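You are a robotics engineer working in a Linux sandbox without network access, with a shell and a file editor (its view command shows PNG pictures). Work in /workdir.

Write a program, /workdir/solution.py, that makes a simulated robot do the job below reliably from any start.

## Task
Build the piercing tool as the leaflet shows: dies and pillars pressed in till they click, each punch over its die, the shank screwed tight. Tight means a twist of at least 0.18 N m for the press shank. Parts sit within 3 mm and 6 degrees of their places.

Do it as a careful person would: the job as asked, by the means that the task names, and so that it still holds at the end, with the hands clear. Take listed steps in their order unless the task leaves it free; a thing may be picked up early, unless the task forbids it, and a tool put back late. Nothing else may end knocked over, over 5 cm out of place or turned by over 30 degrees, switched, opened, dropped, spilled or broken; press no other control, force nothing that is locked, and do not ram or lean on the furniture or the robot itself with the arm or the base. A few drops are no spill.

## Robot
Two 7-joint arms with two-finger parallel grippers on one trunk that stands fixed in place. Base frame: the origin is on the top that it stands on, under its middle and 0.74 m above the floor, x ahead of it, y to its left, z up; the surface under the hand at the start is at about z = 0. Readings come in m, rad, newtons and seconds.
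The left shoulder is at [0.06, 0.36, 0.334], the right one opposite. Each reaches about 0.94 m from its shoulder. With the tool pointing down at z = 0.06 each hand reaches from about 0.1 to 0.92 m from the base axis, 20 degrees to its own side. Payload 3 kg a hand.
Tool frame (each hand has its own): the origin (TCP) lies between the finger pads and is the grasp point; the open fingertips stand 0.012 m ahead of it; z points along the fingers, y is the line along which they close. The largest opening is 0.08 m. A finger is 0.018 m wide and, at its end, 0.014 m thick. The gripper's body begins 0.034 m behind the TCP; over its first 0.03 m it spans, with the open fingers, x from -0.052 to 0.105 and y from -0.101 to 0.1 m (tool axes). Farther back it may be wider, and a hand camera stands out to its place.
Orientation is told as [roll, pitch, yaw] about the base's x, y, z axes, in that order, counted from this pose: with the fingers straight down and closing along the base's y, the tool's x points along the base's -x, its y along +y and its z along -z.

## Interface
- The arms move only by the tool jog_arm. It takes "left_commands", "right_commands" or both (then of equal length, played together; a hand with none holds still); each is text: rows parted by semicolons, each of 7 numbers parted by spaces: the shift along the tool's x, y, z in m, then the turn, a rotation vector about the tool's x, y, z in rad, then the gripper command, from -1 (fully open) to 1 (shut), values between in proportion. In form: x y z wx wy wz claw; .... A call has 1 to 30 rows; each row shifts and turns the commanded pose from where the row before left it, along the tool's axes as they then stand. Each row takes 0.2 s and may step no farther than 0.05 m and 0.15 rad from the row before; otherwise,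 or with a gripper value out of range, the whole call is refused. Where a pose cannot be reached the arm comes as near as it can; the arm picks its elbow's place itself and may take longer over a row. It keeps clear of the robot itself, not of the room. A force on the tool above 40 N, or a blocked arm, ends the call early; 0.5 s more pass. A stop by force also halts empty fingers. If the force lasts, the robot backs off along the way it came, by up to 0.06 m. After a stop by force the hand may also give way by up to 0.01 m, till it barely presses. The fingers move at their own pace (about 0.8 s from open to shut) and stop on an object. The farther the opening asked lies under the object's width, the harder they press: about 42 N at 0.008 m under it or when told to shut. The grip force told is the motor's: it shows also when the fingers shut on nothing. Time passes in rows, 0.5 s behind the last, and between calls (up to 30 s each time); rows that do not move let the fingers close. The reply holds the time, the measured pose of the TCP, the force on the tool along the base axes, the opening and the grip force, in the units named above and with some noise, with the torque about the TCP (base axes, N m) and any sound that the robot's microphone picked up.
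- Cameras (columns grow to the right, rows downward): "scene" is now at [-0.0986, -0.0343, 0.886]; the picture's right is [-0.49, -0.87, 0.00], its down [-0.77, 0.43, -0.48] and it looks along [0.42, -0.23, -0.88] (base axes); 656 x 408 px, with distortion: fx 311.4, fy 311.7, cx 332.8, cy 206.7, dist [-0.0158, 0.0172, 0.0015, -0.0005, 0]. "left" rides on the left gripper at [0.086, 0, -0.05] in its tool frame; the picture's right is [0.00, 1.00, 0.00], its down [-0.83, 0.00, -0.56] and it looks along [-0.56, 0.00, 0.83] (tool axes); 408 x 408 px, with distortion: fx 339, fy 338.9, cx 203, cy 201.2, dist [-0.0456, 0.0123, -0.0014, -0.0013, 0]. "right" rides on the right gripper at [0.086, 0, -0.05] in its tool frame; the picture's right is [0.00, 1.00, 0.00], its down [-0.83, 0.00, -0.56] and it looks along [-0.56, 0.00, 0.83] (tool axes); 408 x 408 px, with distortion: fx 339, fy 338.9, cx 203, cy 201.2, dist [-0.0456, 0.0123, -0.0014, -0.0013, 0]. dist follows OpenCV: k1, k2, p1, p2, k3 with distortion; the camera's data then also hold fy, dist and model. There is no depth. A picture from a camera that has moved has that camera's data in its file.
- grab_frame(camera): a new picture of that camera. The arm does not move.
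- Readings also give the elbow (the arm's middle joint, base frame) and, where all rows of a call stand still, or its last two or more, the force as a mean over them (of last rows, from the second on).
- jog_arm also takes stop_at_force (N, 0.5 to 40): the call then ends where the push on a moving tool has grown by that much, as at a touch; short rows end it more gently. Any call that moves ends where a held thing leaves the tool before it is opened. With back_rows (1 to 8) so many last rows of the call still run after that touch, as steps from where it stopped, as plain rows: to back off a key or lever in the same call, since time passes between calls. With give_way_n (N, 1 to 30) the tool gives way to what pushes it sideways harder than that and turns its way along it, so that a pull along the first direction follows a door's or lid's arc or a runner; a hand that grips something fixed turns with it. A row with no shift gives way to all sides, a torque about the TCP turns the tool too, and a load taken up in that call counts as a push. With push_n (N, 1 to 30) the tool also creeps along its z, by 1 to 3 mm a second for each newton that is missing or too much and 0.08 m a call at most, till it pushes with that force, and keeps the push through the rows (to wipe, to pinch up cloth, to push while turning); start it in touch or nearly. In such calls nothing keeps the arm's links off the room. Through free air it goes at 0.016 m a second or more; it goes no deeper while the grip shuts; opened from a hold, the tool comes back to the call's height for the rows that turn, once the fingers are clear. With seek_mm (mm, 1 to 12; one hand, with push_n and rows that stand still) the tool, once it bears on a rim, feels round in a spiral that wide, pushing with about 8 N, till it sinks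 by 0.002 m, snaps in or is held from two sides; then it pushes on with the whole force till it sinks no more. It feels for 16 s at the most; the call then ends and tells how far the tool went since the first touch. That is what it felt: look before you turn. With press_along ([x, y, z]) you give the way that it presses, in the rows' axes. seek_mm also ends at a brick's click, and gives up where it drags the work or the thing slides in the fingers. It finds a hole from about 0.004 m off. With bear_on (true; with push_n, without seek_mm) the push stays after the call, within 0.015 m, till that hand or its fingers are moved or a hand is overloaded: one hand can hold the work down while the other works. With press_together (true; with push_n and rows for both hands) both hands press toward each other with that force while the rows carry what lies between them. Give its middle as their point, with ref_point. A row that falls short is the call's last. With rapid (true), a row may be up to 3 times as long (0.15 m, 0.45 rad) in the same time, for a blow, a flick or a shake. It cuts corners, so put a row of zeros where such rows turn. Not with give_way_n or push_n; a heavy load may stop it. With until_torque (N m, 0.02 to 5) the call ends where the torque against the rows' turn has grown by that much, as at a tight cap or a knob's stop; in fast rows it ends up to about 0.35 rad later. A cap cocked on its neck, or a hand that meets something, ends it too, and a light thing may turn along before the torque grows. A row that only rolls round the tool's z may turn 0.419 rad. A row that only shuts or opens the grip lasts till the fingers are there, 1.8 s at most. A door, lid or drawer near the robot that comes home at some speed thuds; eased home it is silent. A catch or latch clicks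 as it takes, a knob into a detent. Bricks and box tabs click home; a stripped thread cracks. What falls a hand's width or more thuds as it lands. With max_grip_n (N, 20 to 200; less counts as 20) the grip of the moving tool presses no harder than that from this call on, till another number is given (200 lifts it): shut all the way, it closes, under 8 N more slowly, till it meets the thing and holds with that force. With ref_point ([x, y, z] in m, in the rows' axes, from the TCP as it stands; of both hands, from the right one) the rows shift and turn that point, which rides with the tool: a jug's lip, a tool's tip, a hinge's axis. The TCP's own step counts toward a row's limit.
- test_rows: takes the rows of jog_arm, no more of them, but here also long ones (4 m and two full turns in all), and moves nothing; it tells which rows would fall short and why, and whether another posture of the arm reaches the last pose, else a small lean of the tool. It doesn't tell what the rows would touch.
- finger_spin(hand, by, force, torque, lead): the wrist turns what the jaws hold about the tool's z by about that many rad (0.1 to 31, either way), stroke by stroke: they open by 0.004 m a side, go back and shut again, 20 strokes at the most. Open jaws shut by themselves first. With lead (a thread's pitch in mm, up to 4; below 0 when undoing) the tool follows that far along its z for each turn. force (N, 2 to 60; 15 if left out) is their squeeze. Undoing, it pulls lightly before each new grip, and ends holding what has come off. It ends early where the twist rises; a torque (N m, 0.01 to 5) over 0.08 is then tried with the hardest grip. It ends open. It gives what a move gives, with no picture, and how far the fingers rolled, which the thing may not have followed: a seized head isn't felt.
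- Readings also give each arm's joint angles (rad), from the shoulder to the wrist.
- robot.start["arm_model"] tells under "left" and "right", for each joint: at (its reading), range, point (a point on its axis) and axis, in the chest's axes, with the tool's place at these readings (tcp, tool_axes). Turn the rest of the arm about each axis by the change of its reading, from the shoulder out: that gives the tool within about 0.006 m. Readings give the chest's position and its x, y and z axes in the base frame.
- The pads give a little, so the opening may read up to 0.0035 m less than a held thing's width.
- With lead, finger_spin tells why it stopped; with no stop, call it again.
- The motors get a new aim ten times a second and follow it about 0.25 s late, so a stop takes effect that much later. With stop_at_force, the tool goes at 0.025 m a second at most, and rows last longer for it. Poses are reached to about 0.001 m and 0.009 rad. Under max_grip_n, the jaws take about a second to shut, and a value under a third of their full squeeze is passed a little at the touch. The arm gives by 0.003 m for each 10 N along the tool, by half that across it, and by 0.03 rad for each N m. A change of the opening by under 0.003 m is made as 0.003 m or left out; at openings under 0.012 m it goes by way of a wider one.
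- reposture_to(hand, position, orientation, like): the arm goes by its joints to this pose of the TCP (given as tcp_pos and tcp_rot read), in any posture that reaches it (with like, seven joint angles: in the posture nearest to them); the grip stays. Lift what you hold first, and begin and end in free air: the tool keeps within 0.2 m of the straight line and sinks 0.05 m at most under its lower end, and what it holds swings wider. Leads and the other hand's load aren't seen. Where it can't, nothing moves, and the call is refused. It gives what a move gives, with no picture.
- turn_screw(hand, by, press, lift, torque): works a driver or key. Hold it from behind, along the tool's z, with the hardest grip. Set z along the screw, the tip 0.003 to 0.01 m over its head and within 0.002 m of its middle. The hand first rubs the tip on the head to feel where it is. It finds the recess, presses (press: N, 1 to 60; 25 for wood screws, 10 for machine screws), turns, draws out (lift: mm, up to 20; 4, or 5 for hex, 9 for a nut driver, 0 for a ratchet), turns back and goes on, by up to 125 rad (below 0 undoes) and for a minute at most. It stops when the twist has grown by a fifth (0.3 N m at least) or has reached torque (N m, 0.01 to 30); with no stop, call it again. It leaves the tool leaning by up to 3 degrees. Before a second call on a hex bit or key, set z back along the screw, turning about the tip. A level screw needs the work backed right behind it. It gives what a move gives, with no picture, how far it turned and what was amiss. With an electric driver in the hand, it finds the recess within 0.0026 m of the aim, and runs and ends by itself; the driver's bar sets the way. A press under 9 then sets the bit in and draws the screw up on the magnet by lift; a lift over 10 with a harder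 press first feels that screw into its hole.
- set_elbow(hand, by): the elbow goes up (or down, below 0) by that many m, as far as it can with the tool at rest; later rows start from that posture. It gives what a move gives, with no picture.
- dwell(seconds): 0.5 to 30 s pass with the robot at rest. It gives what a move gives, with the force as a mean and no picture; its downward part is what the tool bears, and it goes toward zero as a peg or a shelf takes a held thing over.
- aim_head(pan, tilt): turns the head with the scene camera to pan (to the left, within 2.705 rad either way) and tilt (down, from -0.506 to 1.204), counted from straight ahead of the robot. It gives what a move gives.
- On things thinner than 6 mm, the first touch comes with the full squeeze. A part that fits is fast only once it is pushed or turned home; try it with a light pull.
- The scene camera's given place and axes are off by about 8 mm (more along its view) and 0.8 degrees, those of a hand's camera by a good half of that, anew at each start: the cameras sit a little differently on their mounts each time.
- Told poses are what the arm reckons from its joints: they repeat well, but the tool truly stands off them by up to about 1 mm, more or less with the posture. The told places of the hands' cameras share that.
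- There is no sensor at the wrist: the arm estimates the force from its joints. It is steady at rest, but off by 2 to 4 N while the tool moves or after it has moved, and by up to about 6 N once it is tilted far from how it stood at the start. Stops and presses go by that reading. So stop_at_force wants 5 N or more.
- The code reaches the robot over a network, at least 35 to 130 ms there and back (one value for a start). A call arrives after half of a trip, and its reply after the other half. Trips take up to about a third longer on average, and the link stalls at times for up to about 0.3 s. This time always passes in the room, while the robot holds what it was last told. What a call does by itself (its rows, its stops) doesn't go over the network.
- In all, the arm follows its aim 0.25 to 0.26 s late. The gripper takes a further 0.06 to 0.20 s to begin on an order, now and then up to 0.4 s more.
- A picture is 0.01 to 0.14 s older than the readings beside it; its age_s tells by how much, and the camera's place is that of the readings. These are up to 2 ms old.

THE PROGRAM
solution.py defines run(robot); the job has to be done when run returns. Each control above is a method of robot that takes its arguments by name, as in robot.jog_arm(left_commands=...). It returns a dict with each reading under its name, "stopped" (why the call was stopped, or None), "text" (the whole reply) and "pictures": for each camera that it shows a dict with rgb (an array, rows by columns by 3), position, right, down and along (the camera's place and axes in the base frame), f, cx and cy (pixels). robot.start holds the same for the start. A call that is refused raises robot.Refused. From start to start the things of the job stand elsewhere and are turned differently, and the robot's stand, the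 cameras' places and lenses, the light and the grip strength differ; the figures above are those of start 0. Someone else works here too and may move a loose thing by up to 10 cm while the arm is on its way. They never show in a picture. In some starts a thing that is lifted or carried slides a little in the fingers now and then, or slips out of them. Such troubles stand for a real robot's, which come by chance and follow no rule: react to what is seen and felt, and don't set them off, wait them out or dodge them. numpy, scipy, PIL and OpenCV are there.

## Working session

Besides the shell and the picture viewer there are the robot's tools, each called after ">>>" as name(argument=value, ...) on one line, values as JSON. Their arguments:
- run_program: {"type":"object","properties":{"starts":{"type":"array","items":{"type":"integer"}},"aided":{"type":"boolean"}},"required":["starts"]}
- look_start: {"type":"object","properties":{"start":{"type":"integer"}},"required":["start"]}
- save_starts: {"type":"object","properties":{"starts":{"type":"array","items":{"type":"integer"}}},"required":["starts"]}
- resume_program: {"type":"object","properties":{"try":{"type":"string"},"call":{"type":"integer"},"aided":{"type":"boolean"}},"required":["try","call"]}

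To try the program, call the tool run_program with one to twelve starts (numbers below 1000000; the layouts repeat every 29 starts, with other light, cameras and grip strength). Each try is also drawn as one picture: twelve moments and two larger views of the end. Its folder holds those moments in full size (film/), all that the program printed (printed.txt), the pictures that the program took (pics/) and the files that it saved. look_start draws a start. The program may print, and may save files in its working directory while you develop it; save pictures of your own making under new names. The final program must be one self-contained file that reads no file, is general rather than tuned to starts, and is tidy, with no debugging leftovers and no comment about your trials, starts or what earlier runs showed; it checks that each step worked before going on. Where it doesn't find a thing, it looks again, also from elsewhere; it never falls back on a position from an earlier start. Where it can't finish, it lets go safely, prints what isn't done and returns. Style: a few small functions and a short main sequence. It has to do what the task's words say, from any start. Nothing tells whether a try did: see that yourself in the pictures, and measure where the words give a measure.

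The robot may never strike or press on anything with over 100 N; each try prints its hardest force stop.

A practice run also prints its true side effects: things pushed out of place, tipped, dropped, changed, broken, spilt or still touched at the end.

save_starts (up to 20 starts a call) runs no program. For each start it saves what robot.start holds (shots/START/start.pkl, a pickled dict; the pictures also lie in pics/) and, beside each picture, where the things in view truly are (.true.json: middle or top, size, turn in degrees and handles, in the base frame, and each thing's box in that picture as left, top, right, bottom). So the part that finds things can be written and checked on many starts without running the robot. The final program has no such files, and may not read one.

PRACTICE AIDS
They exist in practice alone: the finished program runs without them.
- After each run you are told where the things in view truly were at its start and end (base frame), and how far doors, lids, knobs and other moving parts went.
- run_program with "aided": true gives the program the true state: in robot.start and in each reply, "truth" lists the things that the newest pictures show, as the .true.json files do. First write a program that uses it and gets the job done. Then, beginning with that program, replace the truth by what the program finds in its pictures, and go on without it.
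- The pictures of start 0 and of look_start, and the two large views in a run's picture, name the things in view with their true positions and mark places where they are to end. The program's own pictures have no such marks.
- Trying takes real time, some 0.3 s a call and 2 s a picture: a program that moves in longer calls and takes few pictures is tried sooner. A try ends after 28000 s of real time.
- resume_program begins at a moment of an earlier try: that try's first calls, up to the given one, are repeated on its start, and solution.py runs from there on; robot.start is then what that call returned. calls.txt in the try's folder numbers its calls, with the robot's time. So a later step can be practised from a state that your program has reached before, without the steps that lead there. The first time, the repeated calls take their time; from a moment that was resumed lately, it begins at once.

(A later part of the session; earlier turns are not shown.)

```bash
cd /workdir; cat src/10_shapes.py src/20_vision.py
```

```text
"""Builds the piercing tool in the leaflet's order, finding every part with the hand cameras.

Lengths are in metres, but for the shape tables (mm). A pose is a 4 x 4 matrix in the base frame.
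"""
from dataclasses import dataclass, field

import cv2
import numpy as np
from scipy.optimize import least_squares
from scipy.sparse.csgraph import dijkstra
from scipy.spatial.distance import cdist
from scipy.spatial.transform import Rotation

MM = 0.001
UP = np.array([0.0, 0.0, 1.0])


class Trouble(Exception):
    """A step did not work."""


# ---------------------------------------------------------------- poses

def rot_z(angle):
    c, s, o = np.cos(angle), np.sin(angle), np.zeros(np.shape(angle))
    return np.stack([c, -s, o, s, c, o, o, o, o + 1], -1).reshape(o.shape + (3, 3))


def rot_y(angle):
    c, s, o = np.cos(angle), np.sin(angle), np.zeros(np.shape(angle))
    return np.stack([c, o, s, o, o + 1, o, -s, o, c], -1).reshape(o.shape + (3, 3))


def pose_of(place=(0, 0, 0), axes=np.eye(3)):
    pose = np.eye(4)
    pose[:3, :3], pose[:3, 3] = axes, place
    return pose


def nudge(six):
    """The pose of a shift and a rotation vector."""
    return pose_of(six[:3], Rotation.from_rotvec(six[3:]).as_matrix())


def raised(pose, height):
    return pose_of(UP * height) @ pose


def apply(pose, points):
    return np.asarray(points) @ pose[:3, :3].T + pose[:3, 3]


def unit(vectors):
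    return vectors / (np.linalg.norm(vectors, axis=-1, keepdims=True) + 1e-12)


inv, norm = np.linalg.inv, np.linalg.norm


# ---------------------------------------------------------------- shapes

def block(length, width, foot, top, corner=5, x=0):
    return np.array([x, length / 2, width / 2, corner, foot, top]) * MM


def rod(diameter, foot, top, x=0):
    return block(diameter, diameter, foot, top, diameter / 2, x)


@dataclass
class Shape:
    """Upright blocks and rods; the first has the colour, and the holes (x, diameter) in its top."""
    colour: str
    solids: list
    holes: tuple = ()

    @property
    def height(self):
        return max(solid[5] for solid in self.solids)

    @property
    def radius(self):
        return max(solid[1] for solid in self.solids)

    @property
    def round(self):
        return self.solids[0][1] == self.solids[0][3]


SHAPES = {
    "shoe": Shape("grey", [block(150, 84, 0, 20)], ((-52, 16.8), (-16, 24.8), (16, 19), (52, 16.8))),
    "holder": Shape("green", [block(208, 56, 0, 24)], ((-78, 18), (-26, 18), (26, 16), (78, 10))),
    "stripper": Shape("grey", [block(134, 40, 0, 10)], ((-52, 18), (-16, 16), (16, 9.6), (52, 18))),
    "punch plate": Shape("orange", [block(138, 50, 0, 16), rod(8, 16, 36)],
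                         ((-52, 17.2), (-16, 14.8), (16, 8.8), (52, 17.2))),
    "large die": Shape("grey", [rod(24, 0.5, 18.5)], ((0, 14.4),)),
    "small die": Shape("grey", [rod(18, 0.5, 18.5)], ((0, 8.4),)),
    "pillar": Shape("grey", [rod(16, 0, 89), rod(11, 94, 94)]),
    "collar": Shape("gold", [rod(26, 0.4, 11.8)], ((0, 16.8),)),
    "spring": Shape("blue", [rod(26, 0, 28)], ((0, 17),)),
    "large punch": Shape("gold", [rod(20, 52, 62), rod(14, 0, 52)]),
    "small punch": Shape("gold", [rod(16, 52, 62), rod(8, 0, 52)]),
    "shank": Shape("grey", [rod(49.5, 0.5, 6), rod(25, 6, 34.5), rod(22, 36, 36)]),
    "leaflet": Shape("grey", [block(420, 297, -2, 0, corner=1)]),
    "arm base": Shape("grey", [rod(140, 0, 140), block(130, 130, 0, 100, 30, -60), block(150, 190, 0, 30, 30, -80)]),
    "mast foot": Shape("grey", [rod(100, 0, 100), block(180, 50, 85, 125, 10, -12)]),
    "mast": Shape("grey", [block(50, 40, 0, 900)]),
}


@dataclass(eq=False)
class Thing:
    kind: str
    pose: np.ndarray

    @property
    def shape(self):
        return SHAPES[self.kind]

    @property
    def place(self):
        return self.pose[:3, 3]

    @property
    def middle(self):
        return apply(self.pose, UP * self.shape.height / 2)

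    def distance(self, points):
        """Signed distance of points from the thing's surface."""
        x, y, z = np.moveaxis(apply(inv(self.pose), points), -1, 0)
        nearest = np.inf
        for centre, half_x, half_y, corner, foot, top in self.shape.solids:
            flat = corner_distance(abs(x - centre) - half_x + corner, abs(y) - half_y + corner) - corner
            nearest = np.minimum(nearest, corner_distance(flat, np.maximum(foot - z, z - top)))
        return nearest


def corner_distance(a, b):
    return np.hypot(np.maximum(a, 0), np.maximum(b, 0)) + np.minimum(np.maximum(a, b), 0)


def rim(solid, z):
    """Points round a solid at one height, and the rim's direction at each."""
    centre, half_x, half_y, corner = solid[:4]
    if half_x == corner:
        turn = rot_z(np.arange(36) * np.pi / 18)
        return turn[:, :, 0] * corner + [centre, 0, z], turn[:, :, 1]
    xs, ys = np.linspace(-1, 1, 24) * (half_x - corner), np.linspace(-1, 1, 12) * (half_y - corner)
    points = [(x, s * half_y, z) for x in xs for s in (1, -1)] + [(s * half_x, y, z) for y in ys for s in (1, -1)]
    return np.array(points) + [centre, 0, 0], np.repeat(np.eye(3)[:2], [48, 24], axis=0)


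def edges(thing, eye, others=()):
    """Points and directions (in the thing's frame) of the edges that can be seen from eye."""
    local_eye, shape = apply(inv(thing.pose), eye), thing.shape
    found = [rim(solid, z) for solid in shape.solids for z in set(solid[4:])]
    found += [rim(rod(size, 0, 0, x), z) for x, size in shape.holes for z in shape.solids[0][4:]]
    for centre, radius, _, corner, foot, top in shape.solids:
        x, y = local_eye[0] - centre, local_eye[1]
        if radius == corner and np.hypot(x, y) > 1.5 * radius:
            heights = np.arange(foot + 2 * MM, top - MM, 2 * MM)[:, None]
            for side in (1, -1):
                outward = rot_z(np.arctan2(y, x) + side * np.arccos(radius / np.hypot(x, y)))[:, 0]
                found.append((outward * radius + [centre, 0, 0] + heights * UP, UP + 0 * heights))
    points, directions = (np.vstack(column) for column in zip(*found))
    world = apply(thing.pose, points)
    sight = world[:, None] + unit(eye - world)[:, None] * np.geomspace(MM, 0.1, 30)[:, None]
    seen = np.all([each.distance(sight).min(1) > -0.1 * MM for each in (thing, *others)], axis=0)
    return points[seen], directions[seen]


# ---------------------------------------------------------------- pictures and edge fitting

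class View:
    """A hand camera's picture. mount is the camera's mounting error, shared by all its pictures."""

    def __init__(self, picture, mount):
        self.mount = mount
        axes = Rotation.from_matrix(np.c_[picture["right"], picture["down"], picture["along"]])
        self.told = pose_of(picture["position"], axes.as_matrix())
        self.lens = np.array([[picture["f"], 0, picture["cx"]],
                              [0, picture.get("fy", picture["f"]), picture["cy"]], [0, 0, 1]])
        self.dist = np.array(picture.get("dist", np.zeros(5)), float)
        self.rgb = np.asarray(picture["rgb"], np.uint8)
        self.image = cv2.GaussianBlur(self.rgb.astype(np.float32), (0, 0), 0.7)
        self.free = np.ones(self.rgb.shape[:2], bool)

    @property
    def pose(self):
        return self.told @ nudge(self.mount)

    @property
    def eye(self):
        return self.pose[:3, 3]

    def project(self, points):
        x, y, z = np.moveaxis(apply(inv(self.pose), points), -1, 0)
        x, y = (np.clip(v / np.maximum(z, MM), -2, 2) for v in (x, y))
        (k1, k2, p1, p2, k3), r = self.dist, x * x + y * y
        gain = 1 + r * (k1 + r * (k2 + r * k3))
        bent = np.stack([x * gain + 2 * p1 * x * y + p2 * (r + 2 * x * x),
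                         y * gain + 2 * p2 * x * y + p1 * (r + 2 * y * y)], -1)
        return bent * np.diag(self.lens)[:2] + self.lens[:2, 2]

    def ground(self, pixels, z):
        """Where the pixels' rays meet the level z."""
        flat = cv2.undistortPoints(np.array(pixels, float).reshape(-1, 1, 2), self.lens, self.dist)[:, 0]
        rays = np.c_[flat, np.ones(len(flat))] @ self.pose[:3, :3].T
        return self.eye + rays * (z - self.eye[2]) / np.minimum(rays[:, 2:], -0.01)

    def shows(self, points):
        """Which points lie in the picture, and not behind the robot."""
        return sample(self.free.astype(np.float32), self.project(points), cv2.BORDER_CONSTANT) > 0.99


def sample(image, pixels, border=cv2.BORDER_REPLICATE):
    grid = pixels.astype(np.float32).reshape(len(pixels), -1, 2)
    return cv2.remap(image, grid, None, cv2.INTER_LINEAR, borderMode=border).reshape(pixels.shape[:-1] + image.shape[2:])


def match_edges(view, thing, reach, others=()):
    """Seeks each edge of the thing up to reach pixels to its sides.

    Returns the edge points, the pixels found, the edges' normals and the contrast there.
    """
    points, directions = edges(thing, view.eye, others)
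    inside = view.shows(apply(thing.pose, points)) if len(points) else np.zeros(0, bool)
    if inside.sum() < 8:
        return None
    points, directions = points[inside], directions[inside]
    pixels = view.project(apply(thing.pose, points))
    along = unit(view.project(apply(thing.pose, points + 0.1 * MM * directions)) - pixels)
    normals = along[:, ::-1] * [1, -1]
    steps = np.arange(-reach - 1, reach + 1.01, 0.25)
    line = pixels[:, None] + steps[:, None] * normals[:, None]
    profile = np.mean([sample(view.image, line + k * along[:, None]) for k in (-1, 0, 1)], axis=0)
    slope, steps = norm(profile[:, 6:] - profile[:, :-6], axis=-1), steps[4:-4]
    before, here, after = slope[:, :-2], slope[:, 1:-1], slope[:, 2:]
    peaks = here * ((here >= before) & (here > after))
    best = np.arange(len(points)), np.argmax(peaks * np.exp(-(steps / reach) ** 2), axis=1)
    fraction = (after[best] - before[best]) / np.maximum(2 * (2 * here[best] - before[best] - after[best]), 1e-3)
    offsets = steps[best[1]] + 0.25 * np.clip(fraction, -1, 1)
    return points, pixels + offsets[:, None] * normals, normals, peaks[best]


def misfit(view, thing, match):
    points, pixels, normals, _ = match
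    return ((view.project(apply(thing.pose, points)) - pixels) * normals).sum(1)


def align(pairs, assign, spread, reaches, others=()):
    """Finds the numbers for assign() that lay the things' edges on those in their views.

    spread tells how large each number may well be.
    """
    def residuals(scaled):
        assign(scaled * spread)
        return np.concatenate([misfit(*each) * np.minimum(each[2][3] / 30, 1) for each in matches] + [0.3 * scaled])

    scaled = np.zeros(len(spread))
    for reach in reaches:
        matches = [(view, thing, match) for view, thing in pairs if (match := match_edges(view, thing, reach, others))]
        scaled = least_squares(residuals, scaled, loss="cauchy", f_scale=reach / 4, max_nfev=12).x
        assign(scaled * spread)
    return scaled * spread
```

```bash
cd /workdir; cat src/30_arm.py src/40_rig.py
```

```text
# ---------------------------------------------------------------- arms

DOWN = np.diag([-1.0, 1.0, -1.0])
UPPER_ARM, FOREARM, WRIST = np.array([[0.0825, 0, 0.316], [-0.0825, 0, 0.384], [-0.088, 0, 0.207]])
LINK_BALLS = [np.array(balls) * MM for balls in (  # x, y, z, radius; from the shoulder out
    [(0, -75, 0, 60), (0, -30, 0, 60), (0, -30, -60, 58), (0, 0, -120, 58), (0, 0, -170, 58)],
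    [(0, 30, 0, 60), (0, 75, 0, 60), (0, 30, 60, 58), (0, 0, 120, 58), (0, 0, 170, 58)],
    [(0, 0, 216, 58), (20, 10, 260, 55), (80, 60, 316, 55), (80, 20, 316, 55)],
    [(0, -20, 0, 55), (0, -60, 0, 55), (-80, 0, 60, 55), (-80, 0, 100, 58)],
    [(0, 0, -220, 58), (0, 45, -170, 50), (0, 80, -100, 35), (0, 75, 0, 55), (0, 40, 0, 55)],
    [(0, 0, 0, 50), (-88, 0, -35, 50), (-88, 0, 10, 50)],
    [(0, 0, -135, 46), (0, 65, -122, 24), (0, -65, -122, 24), (94, 0, -64, 21), (60, 0, -78, 12)]
    + [(0, y, -54, 20) for y in range(-82, 83, 20)] + [(0, y, -82, 29) for y in range(-75, 76, 30)]
    + [(-39, y, z, 15) for y in (-6, 6) for z in (-58, -73)])]


def finger_balls(opening):
    profile = [(3, 7, 5, 7), (-3, 7, 5, 7), (3, 7, -4, 7), (-3, 7, -4, 7), (0, 13, -16, 11), (0, 18, -29, 11)]
    return np.array([(x, s * (y + opening / 2 / MM), z, r) for x, y, z, r in profile for s in (1, -1)]) * MM


def placed(balls, place, axes):
    """Balls given in some frames, told in the base frame."""
    centres = balls[:, :3] @ np.swapaxes(axes, -1, -2) + place[..., None, :]
    return np.concatenate([centres, np.broadcast_to(balls[:, 3:], centres.shape[:-1] + (1,))], -1)


def gap_to_things(balls, things):
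    gaps = [(thing.distance(balls[..., :3]) - balls[..., 3]).min(-1) for thing in things]
    return np.min(gaps + [np.ones(balls.shape[:-2])], axis=0)


def gap_between(a, b):
    offset = a[..., :, None, :3] - b[..., None, :, :3]
    return (np.sqrt(np.einsum("...i,...i", offset, offset)) - a[..., :, None, 3] - b[..., None, :, 3]).min((-1, -2))


class Arm:
    """One arm's geometry and its readings."""

    def __init__(self, name, start):
        model = start["arm_model"][name]
        self.name, self.claw, self.mount = name, -1.0, np.zeros(6)
        self.shoulder = np.add(start["chest position"], model["point"][0])
        self.limits = np.array(model["range"])
        self.signs = np.where(np.arange(7) % 2, 1, np.sign(model["axis"][0][2]))
        self.read(start)

    def read(self, reply):
        axes = Rotation.from_euler("xyz", reply[f"{self.name}_tcp_rot"]).as_matrix() @ DOWN
        self.pose = pose_of(reply[f"{self.name}_tcp_pos"], axes)
        self.joints = np.array(reply[f"{self.name}_joint angles"])
        self.force = np.array(reply[f"{self.name}_force"])
        self.opening = reply[f"{self.name}_gripper_width"]

    def links(self, joints):
        """Place and axes of each link; the last is the tool's frame."""
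        angles, axes = np.asarray(joints) * self.signs, [np.eye(3)]
        for i in range(7):
            axes.append(axes[-1] @ (rot_y if i % 2 else rot_z)(angles[..., i]))
        elbow = self.shoulder + axes[3] @ UPPER_ARM
        wrist = elbow + axes[4] @ FOREARM
        return list(zip([self.shoulder] * 3 + [elbow, wrist, wrist, wrist + axes[6] @ WRIST], axes[1:]))

    def balls(self, joints):
        return [placed(balls, *link) for balls, link in zip(LINK_BALLS, self.links(joints))]

    def postures(self, pose):
        """Joint angles for a tool pose, four for each step of the last joint; NaN where there are none."""
        q7 = np.arange(*self.limits[6], 0.06) * self.signs[6]
        axes6 = pose[:3, :3] @ rot_z(-q7)
        reach = pose[:3, 3] - axes6 @ WRIST - self.shoulder
        straight = np.arctan2(*UPPER_ARM[::2]) - np.arctan2(*FOREARM[::2])
        cosine = ((reach ** 2).sum(1) - norm(UPPER_ARM) ** 2 - norm(FOREARM) ** 2) / 2 / norm(UPPER_ARM) / norm(FOREARM)
        found = []
        with np.errstate(invalid="ignore"):
            q4 = straight + np.arccos(cosine)
            in4, in6 = rot_y(-q4) @ UPPER_ARM + FOREARM, np.einsum("nji,nj->ni", axes6, reach)
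            swing = np.arccos(in4[:, 2] / np.hypot(in6[:, 0], in6[:, 2]))
        for flip in (1, -1):
            q6 = (flip * swing - np.arctan2(in6[:, 0], in6[:, 2]) + 2) % (2 * np.pi) - 2
            in5 = np.einsum("nij,nj->ni", rot_y(q6), in6) * in4[:, :1]
            q5 = np.arctan2(-in5[:, 1], in5[:, 0])
            axes3 = axes6 @ rot_y(-q6) @ rot_z(-q5) @ rot_y(-q4)
            for s in (1, -1):
                found.append(np.c_[np.arctan2(s * axes3[:, 1, 2], s * axes3[:, 0, 2]),
                                   s * np.arccos(np.clip(axes3[:, 2, 2], -1, 1)),
                                   np.arctan2(s * axes3[:, 2, 1], -s * axes3[:, 2, 0]), q4, q5, q6, q7])
        return np.vstack(found) * self.signs

    def slack(self, joints):
        """How far the nearest joint is from its end, or the elbow from straight."""
        ends = np.minimum(joints - self.limits[:, 0], self.limits[:, 1] - joints).min(-1)
        return np.minimum(ends, joints[..., 3] - 0.55)

    def room(self, joints, things, other_balls):
        """The least distance of the arm from the things, from the other arm and from itself."""
        balls = self.balls(joints)
        outer = np.concatenate(balls[2:], -2)
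        apart = cdist(outer[..., :3].reshape(-1, 3), other_balls[:, :3]) - other_balls[:, 3]
        apart = (apart.min(1).reshape(outer.shape[:-1]) - outer[..., 3]).min(-1)
        itself = gap_between(np.concatenate([balls[4][..., 3:, :], *balls[5:]], -2), np.concatenate(balls[:2], -2))
        return np.min([gap_to_things(outer, things), apart, itself + 0.02], axis=0)

    def parked(self, away_from):
        """A raised posture that turns the arm's back on a place."""
        x, y = (self.shoulder - away_from)[:2]
        side = np.sign(self.shoulder[1])
        heading = side * np.clip(np.arctan2(side * y, x) % (2 * np.pi), 1.0, 2.7) if y * side > -abs(x) else side * 1.6
        return np.array([heading, -0.1, 0, 1.7, 0, np.pi - 1.6, 0]) * self.signs


def find_path(start, goal, room, limits):
    """Joint waypoints between which room() stays as ample as it can be; None if there is no way."""
    least = min(0.04, *room(np.array([start, goal]))) - 0.004
    dice, nodes = np.random.default_rng(0), np.array([start, goal])
    for spread in (0, 0.15, 0.3, 0.5, 0.8, 1.2):
        extra = start + dice.random((150, 1)) * (goal - start) + dice.normal(0, spread, (150, 7))
        extra = np.clip(extra, limits[:, 0] + 0.1, limits[:, 1] - 0.1)
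        nodes = np.vstack([nodes, extra[room(extra) > least + 0.01][:40 * bool(spread)]])
        cost, checked = cdist(nodes, nodes) + 0.3, set()
        for _ in range(60):
            before, route = dijkstra(cost, indices=1, return_predecessors=True)[1], [0]
            while route[-1] != 1 and before[route[-1]] >= 0:
                route.append(before[route[-1]])
            if route[-1] != 1:
                break
            legs = set(zip(route, route[1:])) - checked
            for a, b in legs:
                steps = int(abs(nodes[a] - nodes[b]).max() / 0.03) + 2
                if room(np.linspace(nodes[a], nodes[b], steps)).min() < least:
                    cost[a, b] = cost[b, a] = np.inf
                else:
                    checked.add((a, b))
            if legs <= checked:
                return nodes[route]
    return None


# ---------------------------------------------------------------- moving the robot

TRAVEL_FLOOR = 0.10  # nothing but the leaflet and the growing tool stands higher


class Rig:
    """The robot, and the things it must keep clear of."""

    def __init__(self, robot):
        self.robot = robot
        self.arms = [Arm(name, robot.start) for name in ("left", "right")]
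        self.frame = [Thing("mast foot", np.eye(4)), Thing("mast", pose_of((-0.007, 0, 0.11), rot_y(-0.2)))]
        self.frame += [Thing("arm base", pose_of(arm.shoulder * [1, 1, 0])) for arm in self.arms]
        self.things, self.floor, self.reply = [], 0.27, robot.start

    def other(self, arm):
        return self.arms[arm is self.arms[0]]

    def call(self, control, **arguments):
        self.reply = getattr(self.robot, control)(**arguments)
        for arm in self.arms:
            arm.read(self.reply)
        return self.reply["stopped"]

    def jog(self, arm, rows, **options):
        text = ";".join(" ".join(f"{value:.5f}" for value in (*row, arm.claw)) for row in rows)
        return self.call("jog_arm", **{f"{arm.name}_commands": text}, **options)

    def slide(self, arm, pose, step=0.02, **options):
        """Moves the tool straight to a pose; tells why it was stopped."""
        change = inv(arm.pose) @ pose
        turn = Rotation.from_matrix(change[:3, :3]).as_rotvec()
        count = int(max(norm(change[:3, 3]) / step, norm(turn) / 0.12)) + 1
        rows = [(*Rotation.from_rotvec(-turn * i / count).apply(change[:3, 3] / count), *turn / count)
                for i in range(count)]
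        for first in range(0, count, 30):
            if stopped := self.jog(arm, rows[first:first + 30], **options):
                return stopped
        return None

    def travel(self, arm, goal, load=np.zeros((0, 4))):
        """Goes to a posture above all loose things. load holds the balls of what is carried."""
        def room(joints):
            tip = placed(np.vstack([finger_balls(arm.opening), load]), *arm.links(joints)[-1])
            balls = np.concatenate([tip, *arm.balls(joints)[2:]], -2)
            return np.min([arm.room(joints, self.frame, other), gap_to_things(tip, self.frame + self.things),
                           (balls[..., 2] - balls[..., 3]).min(-1) - self.floor], axis=0)

        other = np.vstack(self.other(arm).balls(self.other(arm).joints))
        path = find_path(arm.joints, goal, room, arm.limits)
        if path is None:
            raise Trouble(f"no way for the {arm.name} arm")
        for a, b in zip(path, path[1:]):
            for joints in np.linspace(a, b, int((abs(b - a) / [1, 1, 1, 1, 1.5, 1.5, 3]).max()) + 2)[1:]:
                place, axes = arm.links(joints)[-1]
                try:
                    stopped = self.call("reposture_to", hand=arm.name, position=place.tolist(), like=joints.tolist(),
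                                        orientation=Rotation.from_matrix(axes @ DOWN).as_euler("xyz").tolist())
                except self.robot.Refused as refusal:
                    raise Trouble(f"the {arm.name} arm: {refusal}") from None
                if stopped:
                    raise Trouble(f"the {arm.name} arm was stopped: {stopped}")

    def park(self, arm, away_from):
        goal = arm.parked(away_from)
        if abs(goal - arm.joints).max() > 0.3:
            self.travel(arm, goal)

    def stance(self, arm, poses):
        """The cost and the posture, at the first of the tool poses, of best passing through them all."""
        joints = np.array([arm.postures(pose) for pose in poses])
        with np.errstate(invalid="ignore"):
            slack = arm.slack(joints).min(0)
            usable = (slack > 0.04) & (abs(np.diff(joints, axis=0)).max((0, 2), initial=0) < 1.2)
        if not usable.any():
            return np.inf, None
        joints, slack, other = joints[:, usable], slack[usable], self.other(arm)
        room = arm.room(joints, self.frame, np.vstack(other.balls(other.parked(poses[-1][:3, 3])))).min(0)
        cost = 2 * lack(slack, 0.04, 0.4) + 5 * lack(room, 0.008, 0.07) + 0.1 * (joints[0][:, [2, 4]] ** 2).sum(1)
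        cost += 0.08 * norm(joints[0] - arm.joints, axis=1)
        return cost.min(), joints[0, cost.argmin()]

    def look(self, arm):
        self.call("dwell", seconds=0.5)
        return View(self.robot.grab_frame(camera=arm.name)["pictures"][arm.name], arm.mount)


def lack(value, least, ample):
    """0 for an ample value, rising to 1 at the least that will do, and endless below it."""
    return np.where(value < least, np.inf, np.maximum((ample - value) / (ample - least), 0) ** 2)
```

```bash
cd /workdir; cat dev/exp_phys.py dev/exp_survey.py dev/tools.py dev/fake.py dev/build.sh dev/pr.sh
```

```text
import pickle,time
N={'die shoe':'shoe','black stripper plate':'stripper','blue die spring':'spring','orange punch plate':'punch plate','stripper collar':'collar','pillar and punch holder':'holder','guide pillar':'pillar','large die button':'large die','small die button':'small die','large piercing punch':'large punch','small piercing punch':'small punch','press shank':'shank'}
GRIP={'large die':(24,20),'small die':(18,20),'collar':(26,14.5),'spring':(26,24),'pillar':(16,80),'large punch':(20,65.5),'small punch':(16,65.5),'stripper':(40,14),'punch plate':(50,16),'shank':(25,24)}
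LOG=[]
def say(rig,arm,tag):
    r=rig.reply;h=arm.name
    extra={k:v for k,v in r.items() if not any(k.startswith(p) for p in('left_','right_','chest','head','text','time','truth','pictures','left joints','right joints')) and v is not None}
    print('  ',tag,'t%.0f'%r['time'],(arm.pose[:3,3]*1e3).round(1),'F',arm.force,'T',r[h+'_ft_torque'],'w %.1f'%(arm.opening*1e3),r[h+'_grasp_force'],extra)
def look(rig,arm,tag):
    rig.call('dwell',seconds=.5)
    r=rig.robot.grab_frame(camera=arm.name);v=View(r['pictures'][arm.name],arm.mount)
    v.tool=arm.pose.copy();v.truth=r['truth']
    v.told[:3,3]=arm.pose[:3,3]+v.told[:3,:3]@np.array([0,-.0423,-.0908])
    for s in(1,-1):
        box=[(x,s*(arm.opening/2+y),z) for x in(-.014,.014) for y in(-.004,.03) for z in(-.03,.016)]
        cv2.fillConvexPoly(v.free.view(np.uint8),cv2.convexHull(v.project(apply(arm.pose,box)).astype(np.int32)),0)
    LOG.append(dict(tag=tag,h=arm.name,pic=r['pictures'][arm.name],tool=arm.pose.copy(),opening=arm.opening,mount=arm.mount.copy(),truth=r['truth'],things=[(t.kind,t.pose.copy()) for t in rig.things]))
    return v
def refit(view,group,others,reaches=(6,3,2)):
    P=[t.pose.copy() for t in group]
    def assign(x):
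        m=P[0]@nudge([x[0],x[1],0,0,0,x[2]])@inv(P[0])
        for t,p in zip(group,P): t.pose=m@p
    return align([(view,t) for t in group],assign,np.array([.003,.003,.03]),reaches,others)
def settle(rig,arm,pose):
    rig.slide(arm,pose)
    e=[]
    for _ in range(3):
        e.append(((arm.pose[:3,3]-pose[:3,3])*1e3).round(1).tolist())
        if norm(arm.pose[:3,3]-pose[:3,3])<.0003: break
        rig.slide(arm,pose)
    print('   settle',e,((arm.pose[:3,3]-pose[:3,3])*1e3).round(1),Rotation.from_matrix(arm.pose[:3,:3]@pose[:3,:3].T).as_rotvec().round(4))
def claw(rig,arm,w):
    arm.claw=float(np.clip(1-w/.04,-1,1));rig.jog(arm,[np.zeros(6)])
def calibrate(rig,arm):
    best=(np.inf,)
    for t in rig.things:
        if t.kind in('shoe','stripper','punch plate'):
            c=0;Q=[]
            for z in(.14,.24):
                k,q=rig.stance(arm,[pose_of(t.place+UP*z,rot_z(np.arctan2(*(t.place-arm.shoulder)[1::-1]))@DOWN)]);c+=k
                if q is not None: Q+=[np.r_[q[:6],a] for a in(-2.9,-.8,1.3)[::1 if z<.2 else -1]]
            if np.isfinite(c):
                o=rig.other(arm);c+=lack(arm.room(np.array(Q),rig.frame,np.vstack(o.balls(o.parked(t.place)))).min(),.02,.06)-.3*(t.kind=='shoe')
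                if c<best[0]: best=(c,t,Q)
    _,t,Q=best;rig.park(rig.other(arm),t.place);V=[]
    for q in Q: rig.travel(arm,q);V.append(look(rig,arm,'cal'))
    P=t.pose.copy()
    def assign(x): arm.mount[:]=x[:6];t.pose=P@nudge([x[6],x[7],0,0,0,x[8]])
    x=align([(v,t) for v in V],assign,np.array([.005]*3+[.01]*3+[.003,.003,.03]),(20,12,6,3,2))
    print('cal',arm.name,t.kind,(x*1e3).round(2),[ (refit(v,[Thing(t.kind,t.pose)],())[:2]*1e3).round(2).tolist() for v in V])
def best_stance(rig,arm,pose,G,sym,things,opening,hang,lift=0):
    best=(np.inf,None,None)
    for a in sym:
        tool=pose@pose_of(axes=rot_z(a))@G
        if lift: tool=raised(tool,lift)
        hover=raised(tool,max(.05,.125+hang-tool[2,3]))
        line=np.linspace(tool[:3,3],hover[:3,3],5)
        g=gap_to_things(placed(np.vstack([LINK_BALLS[6],finger_balls(opening)]),line,tool[:3,:3]),things).min()
        c=3*lack(g,.001,.015)
        if c<best[0]:
            k,q=rig.stance(arm,[hover,tool])
            if c+k<best[0]: best=(c+k,q,a)
    return best
def run(robot):
    rig=Rig(robot);truth={}
    for arm in rig.arms: rig.slide(arm,raised(arm.pose,.4-arm.pose[2,3]))
    for arm in rig.arms: rig.park(arm,np.array([.4,0,0]))
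    for t in robot.start['truth']+robot.grab_frame(camera='scene')['truth']: truth[(t['name'],tuple(t['centre']))]=t
    for t in truth.values():
        P=pose_of(t['centre'][:2]+[t['foot_top_z'][0]],rot_z(np.radians(t['yaw'])))
        if t['name'] in N: rig.things.append(Thing(N[t['name']],P))
        elif 'leaflet' in t['name']: rig.frame.append(Thing('leaflet',P@nudge([0,-.022,.133,1.06,0,0])))
    rig.floor=TRAVEL_FLOOR
    try: build(rig)
    finally: pickle.dump(LOG,open('log.pkl','wb'))
def build(rig):
    shoe=[t for t in rig.things if t.kind=='shoe'][0];done=[shoe];cal=set()
    for kind,x,entry,seat in(('large die',-16,20,8),('small die',16,20,8),('pillar',-52,20,2),('pillar',52,20,2),('collar',-52,96,20),('collar',52,96,20),('stripper',0,96,32),('spring',-52,96,42),('spring',52,96,42),('punch plate',0,96,70),('large punch',-16,86,34),('small punch',16,86,34),('shank',0,106,96)):
        part=[t for t in rig.things if t.kind==kind and t not in done][0];w,h=np.array(GRIP[kind])*MM
        others=[t for t in rig.things if t is not part];goal=lambda z:shoe.pose@pose_of((x*MM,0,z*MM));opts=[]
        rel={'collar':54,'stripper':42,'spring':44}.get(kind,max(seat,12) if 'die' in kind else seat)
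        for arm in rig.arms:
          for yaw0 in((0,) if part.shape.round else(0,np.pi)):
            for pitch in(0,.3,-.3):
                G=pose_of(UP*(h+abs(pitch)*.009),rot_z(yaw0)@rot_y(pitch)@DOWN);sym=np.arange(24)*np.pi/12 if part.shape.round else[0]
                a=best_stance(rig,arm,part.pose,G,sym,others,w+.016,h);b=best_stance(rig,arm,goal(rel),G,sym,others,w+.01,h)
                opts.append((a[0]+b[0]+3*abs(pitch),arm,G,a,b,pitch))
        c,arm,G,a,b,pitch=min(opts,key=lambda o:o[0]);print('==',kind,arm.name,'cost %.2f'%c,pitch)
        if arm.name not in cal: claw(rig,arm,.08);calibrate(rig,arm);cal.add(arm.name)
        rig.park(rig.other(arm),part.place);claw(rig,arm,.08);rig.travel(arm,a[1]);hover=arm.pose.copy()
        A=part.pose[:3,:3].copy()
        def grasp():
            if part.shape.round: part.pose[:3,:3]=A
            return part.pose@pose_of(axes=rot_z(a[2]))@G
        print('   fit',(refit(look(rig,arm,kind+' hover'),[part],others,(10,5,3,2))*1e3).round(2))
        rig.slide(arm,raised(grasp(),max(.03,part.shape.height-h+.025)))
        print('   fit',(refit(look(rig,arm,kind+' near'),[part],others)*1e3).round(2))
        claw(rig,arm,w+.016);settle(rig,arm,grasp());say(rig,arm,'down');claw(rig,arm,0);say(rig,arm,'shut')
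        look(rig,arm,kind+' held');rig.slide(arm,raised(arm.pose,hover[2,3]-arm.pose[2,3]));say(rig,arm,'lift')
        rig.things.remove(part);rig.travel(arm,b[1]);say(rig,arm,'carried');hover=arm.pose.copy()
        held=lambda:[Thing(kind,arm.pose@inv(G))]
        tool=lambda z:goal(z)@pose_of(axes=rot_z(b[2]))@G
        print('   shoe',(refit(look(rig,arm,kind+' over'),done,done+held(),(10,5,3,2))*1e3).round(2))
        settle(rig,arm,tool(entry+8))
        print('   shoe',(refit(look(rig,arm,kind+' close'),done,done+held())*1e3).round(2))
        settle(rig,arm,tool(entry+3));foot=lambda:'foot %.1f'%((arm.pose[2,3]-G[2,3])*1e3)
        say(rig,arm,foot());rig.slide(arm,tool(rel-(0 if kind in('collar','stripper','spring') else 1)),step=.003,stop_at_force=8);say(rig,arm,foot())
        along=(arm.pose[:3,:3].T@-UP).tolist()
        if kind=='pillar' or (arm.pose[2,3]-G[2,3]>entry*MM-.002 and kind!='shank'):
            rig.jog(arm,[np.zeros(6)]*5,push_n=10,press_along=along);say(rig,arm,'push10 '+foot())
        if arm.pose[2,3]-G[2,3]>entry*MM-.003 and kind!='shank':
            rig.jog(arm,[np.zeros(6)]*2,push_n=12,seek_mm=3,press_along=along);say(rig,arm,'seek '+foot())
        if kind=='pillar':
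            for f in(15,22,30): rig.jog(arm,[np.zeros(6)]*10,push_n=f,press_along=along);say(rig,arm,f'push{f} '+foot())
        if kind=='shank':
            for k in range(3):
                rig.call('finger_spin',hand=arm.name,by=12,force=30,torque=.25,lead=1.25);say(rig,arm,'spin '+foot());print(rig.reply['text'][-400:])
                look(rig,arm,'spun')
        claw(rig,arm,w+.012);say(rig,arm,'open')
        if 'die' in kind:
            rig.slide(arm,raised(arm.pose,.025));claw(rig,arm,0);rig.slide(arm,raised(arm.pose,-.025),step=.003,stop_at_force=6);say(rig,arm,'touch')
            for f in(10,15,22,30): rig.jog(arm,[np.zeros(6)]*10,push_n=f,press_along=along);say(rig,arm,f'push{f}')
        rig.slide(arm,raised(arm.pose,max(.15,hover[2,3])-arm.pose[2,3]));claw(rig,arm,.08)
        part.pose=goal(seat);rig.things.append(part);done.append(part)
        v=look(rig,arm,kind+' after');print('   truth',[(t['centre'],t['foot_top_z'],t['tilt'],t['yaw']) for t in v.truth if N.get(t['name']) in(kind,'shoe')])
import pickle,time
CAMERA=np.array([.086,0,-.051]);SIGHT=np.array([-.562,0,.827])
def aimed(target,yaw,pitch,dist):
    R=rot_z(yaw)@rot_y(pitch)@DOWN
    return pose_of(np.array(target)-R@(CAMERA+SIGHT*dist),R)
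def run(robot):
    rig=Rig(robot);out=[];truth={}
    def keep(r):
        for t in r.get('truth',[]): truth[(t['name'],tuple(t['centre']))]=t
    keep(robot.start)
    for arm in rig.arms: rig.slide(arm,raised(arm.pose,.4-arm.pose[2,3]))
    first=max(rig.arms,key=lambda a:abs(a.pose[1,3]))
    for arm in (first,rig.other(first)): rig.park(arm,np.array([.4,0,0]))
    r=robot.grab_frame(camera='scene');keep(r);scene=r['pictures']['scene']
    for arm in rig.arms:
        s=np.sign(arm.shoulder[1])
        for x,y in ((.33,.5),(.62,.45),(.55,.15),(.33,.22),(.12,.14),(.3,-.05)):
            best=min((rig.stance(arm,[aimed([x,s*y,0],yaw,p,.48)])+(yaw,p) for yaw in np.arange(12)*np.pi/6 for p in(.5,)),key=lambda c:c[0])
            try: rig.travel(arm,best[1])
            except Trouble as e: print(e); continue
            rig.call('dwell',seconds=.5)
            r=robot.grab_frame(camera=arm.name);keep(r)
            out.append(dict(h=arm.name,pic=r['pictures'][arm.name],read={k:v for k,v in rig.reply.items() if k not in('truth','pictures','text')}))
        rig.park(arm,np.array([.4,0,0]))
    pickle.dump(dict(views=out,truth=list(truth.values()),scene=scene,start={k:v for k,v in robot.start.items() if k!='pictures'}),open('survey.pkl','wb'))
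import sys,pickle,json,glob,time; sys.path[:0]=['/workdir/dev','/workdir/tmp']
from lib import *
import lib
N={'die shoe':'shoe','black stripper plate':'stripper','blue die spring':'spring','orange punch plate':'punch plate','stripper collar':'collar','pillar and punch holder':'holder','guide pillar':'pillar','large die button':'large die','small die button':'small die','large piercing punch':'large punch','small piercing punch':'small punch','press shank':'shank'}
def overlay(v,things,scale=3,others=None):
    im=cv2.resize(v.rgb,None,fx=scale,fy=scale,interpolation=cv2.INTER_CUBIC)
    for t in things:
        p,_=edges(t,v.eye,things if others is None else others)
        if len(p):
            for u in v.project(apply(t.pose,p)):
                if np.abs(u).max()<2000: cv2.circle(im,tuple(np.round(((u+.5)*scale-.5)*4).astype(int)),4,(255,0,255),-1,cv2.LINE_AA,2)
    return im
def crop(v,im,c,w,scale=3):
    u=((v.project(np.array(c))+.5)*scale).astype(int);im=cv2.copyMakeBorder(im,w,w,w,w,0);u=np.clip(u,0,408*scale)
    return im[u[1]:u[1]+2*w,u[0]:u[0]+2*w]
def save(name,ims,cols):
    ims=list(ims)
    while len(ims)%cols: ims.append(ims[0]*0)
    cv2.imwrite(name,np.vstack([np.hstack(ims[i:i+cols]) for i in range(0,len(ims),cols)])[...,::-1])
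from tools import *
class Fake:
    class Refused(Exception): pass
    def __init__(s,n):
        s.start=pickle.load(open(f'/workdir/shots/{n}/start.pkl','rb'));s.st=dict(s.start);s.n=0
    def reposture_to(s,hand,position,orientation,like):
        s.st.update({hand+'_tcp_pos':position,hand+'_tcp_rot':orientation,hand+'_joint angles':like});s.n+=1;return s.st
    def dwell(s,seconds): return s.st
    def grab_frame(s,camera): return s.start
#!/bin/sh
cd /workdir; cat src/*.py > dev/lib.py; cat dev/lib.py "$@" > solution.py; python3 -c "import ast;ast.parse(open('solution.py').read())"
#!/bin/sh
sed -E "s/'stops so far': '[^']*',? ?//; s/, 'stopped in row.*//; s/; the commanded pose now.*//; s/the force on the tool changed by as much as was asked/force/; s/ +/ /g; s/\{\}//" "$@"
```

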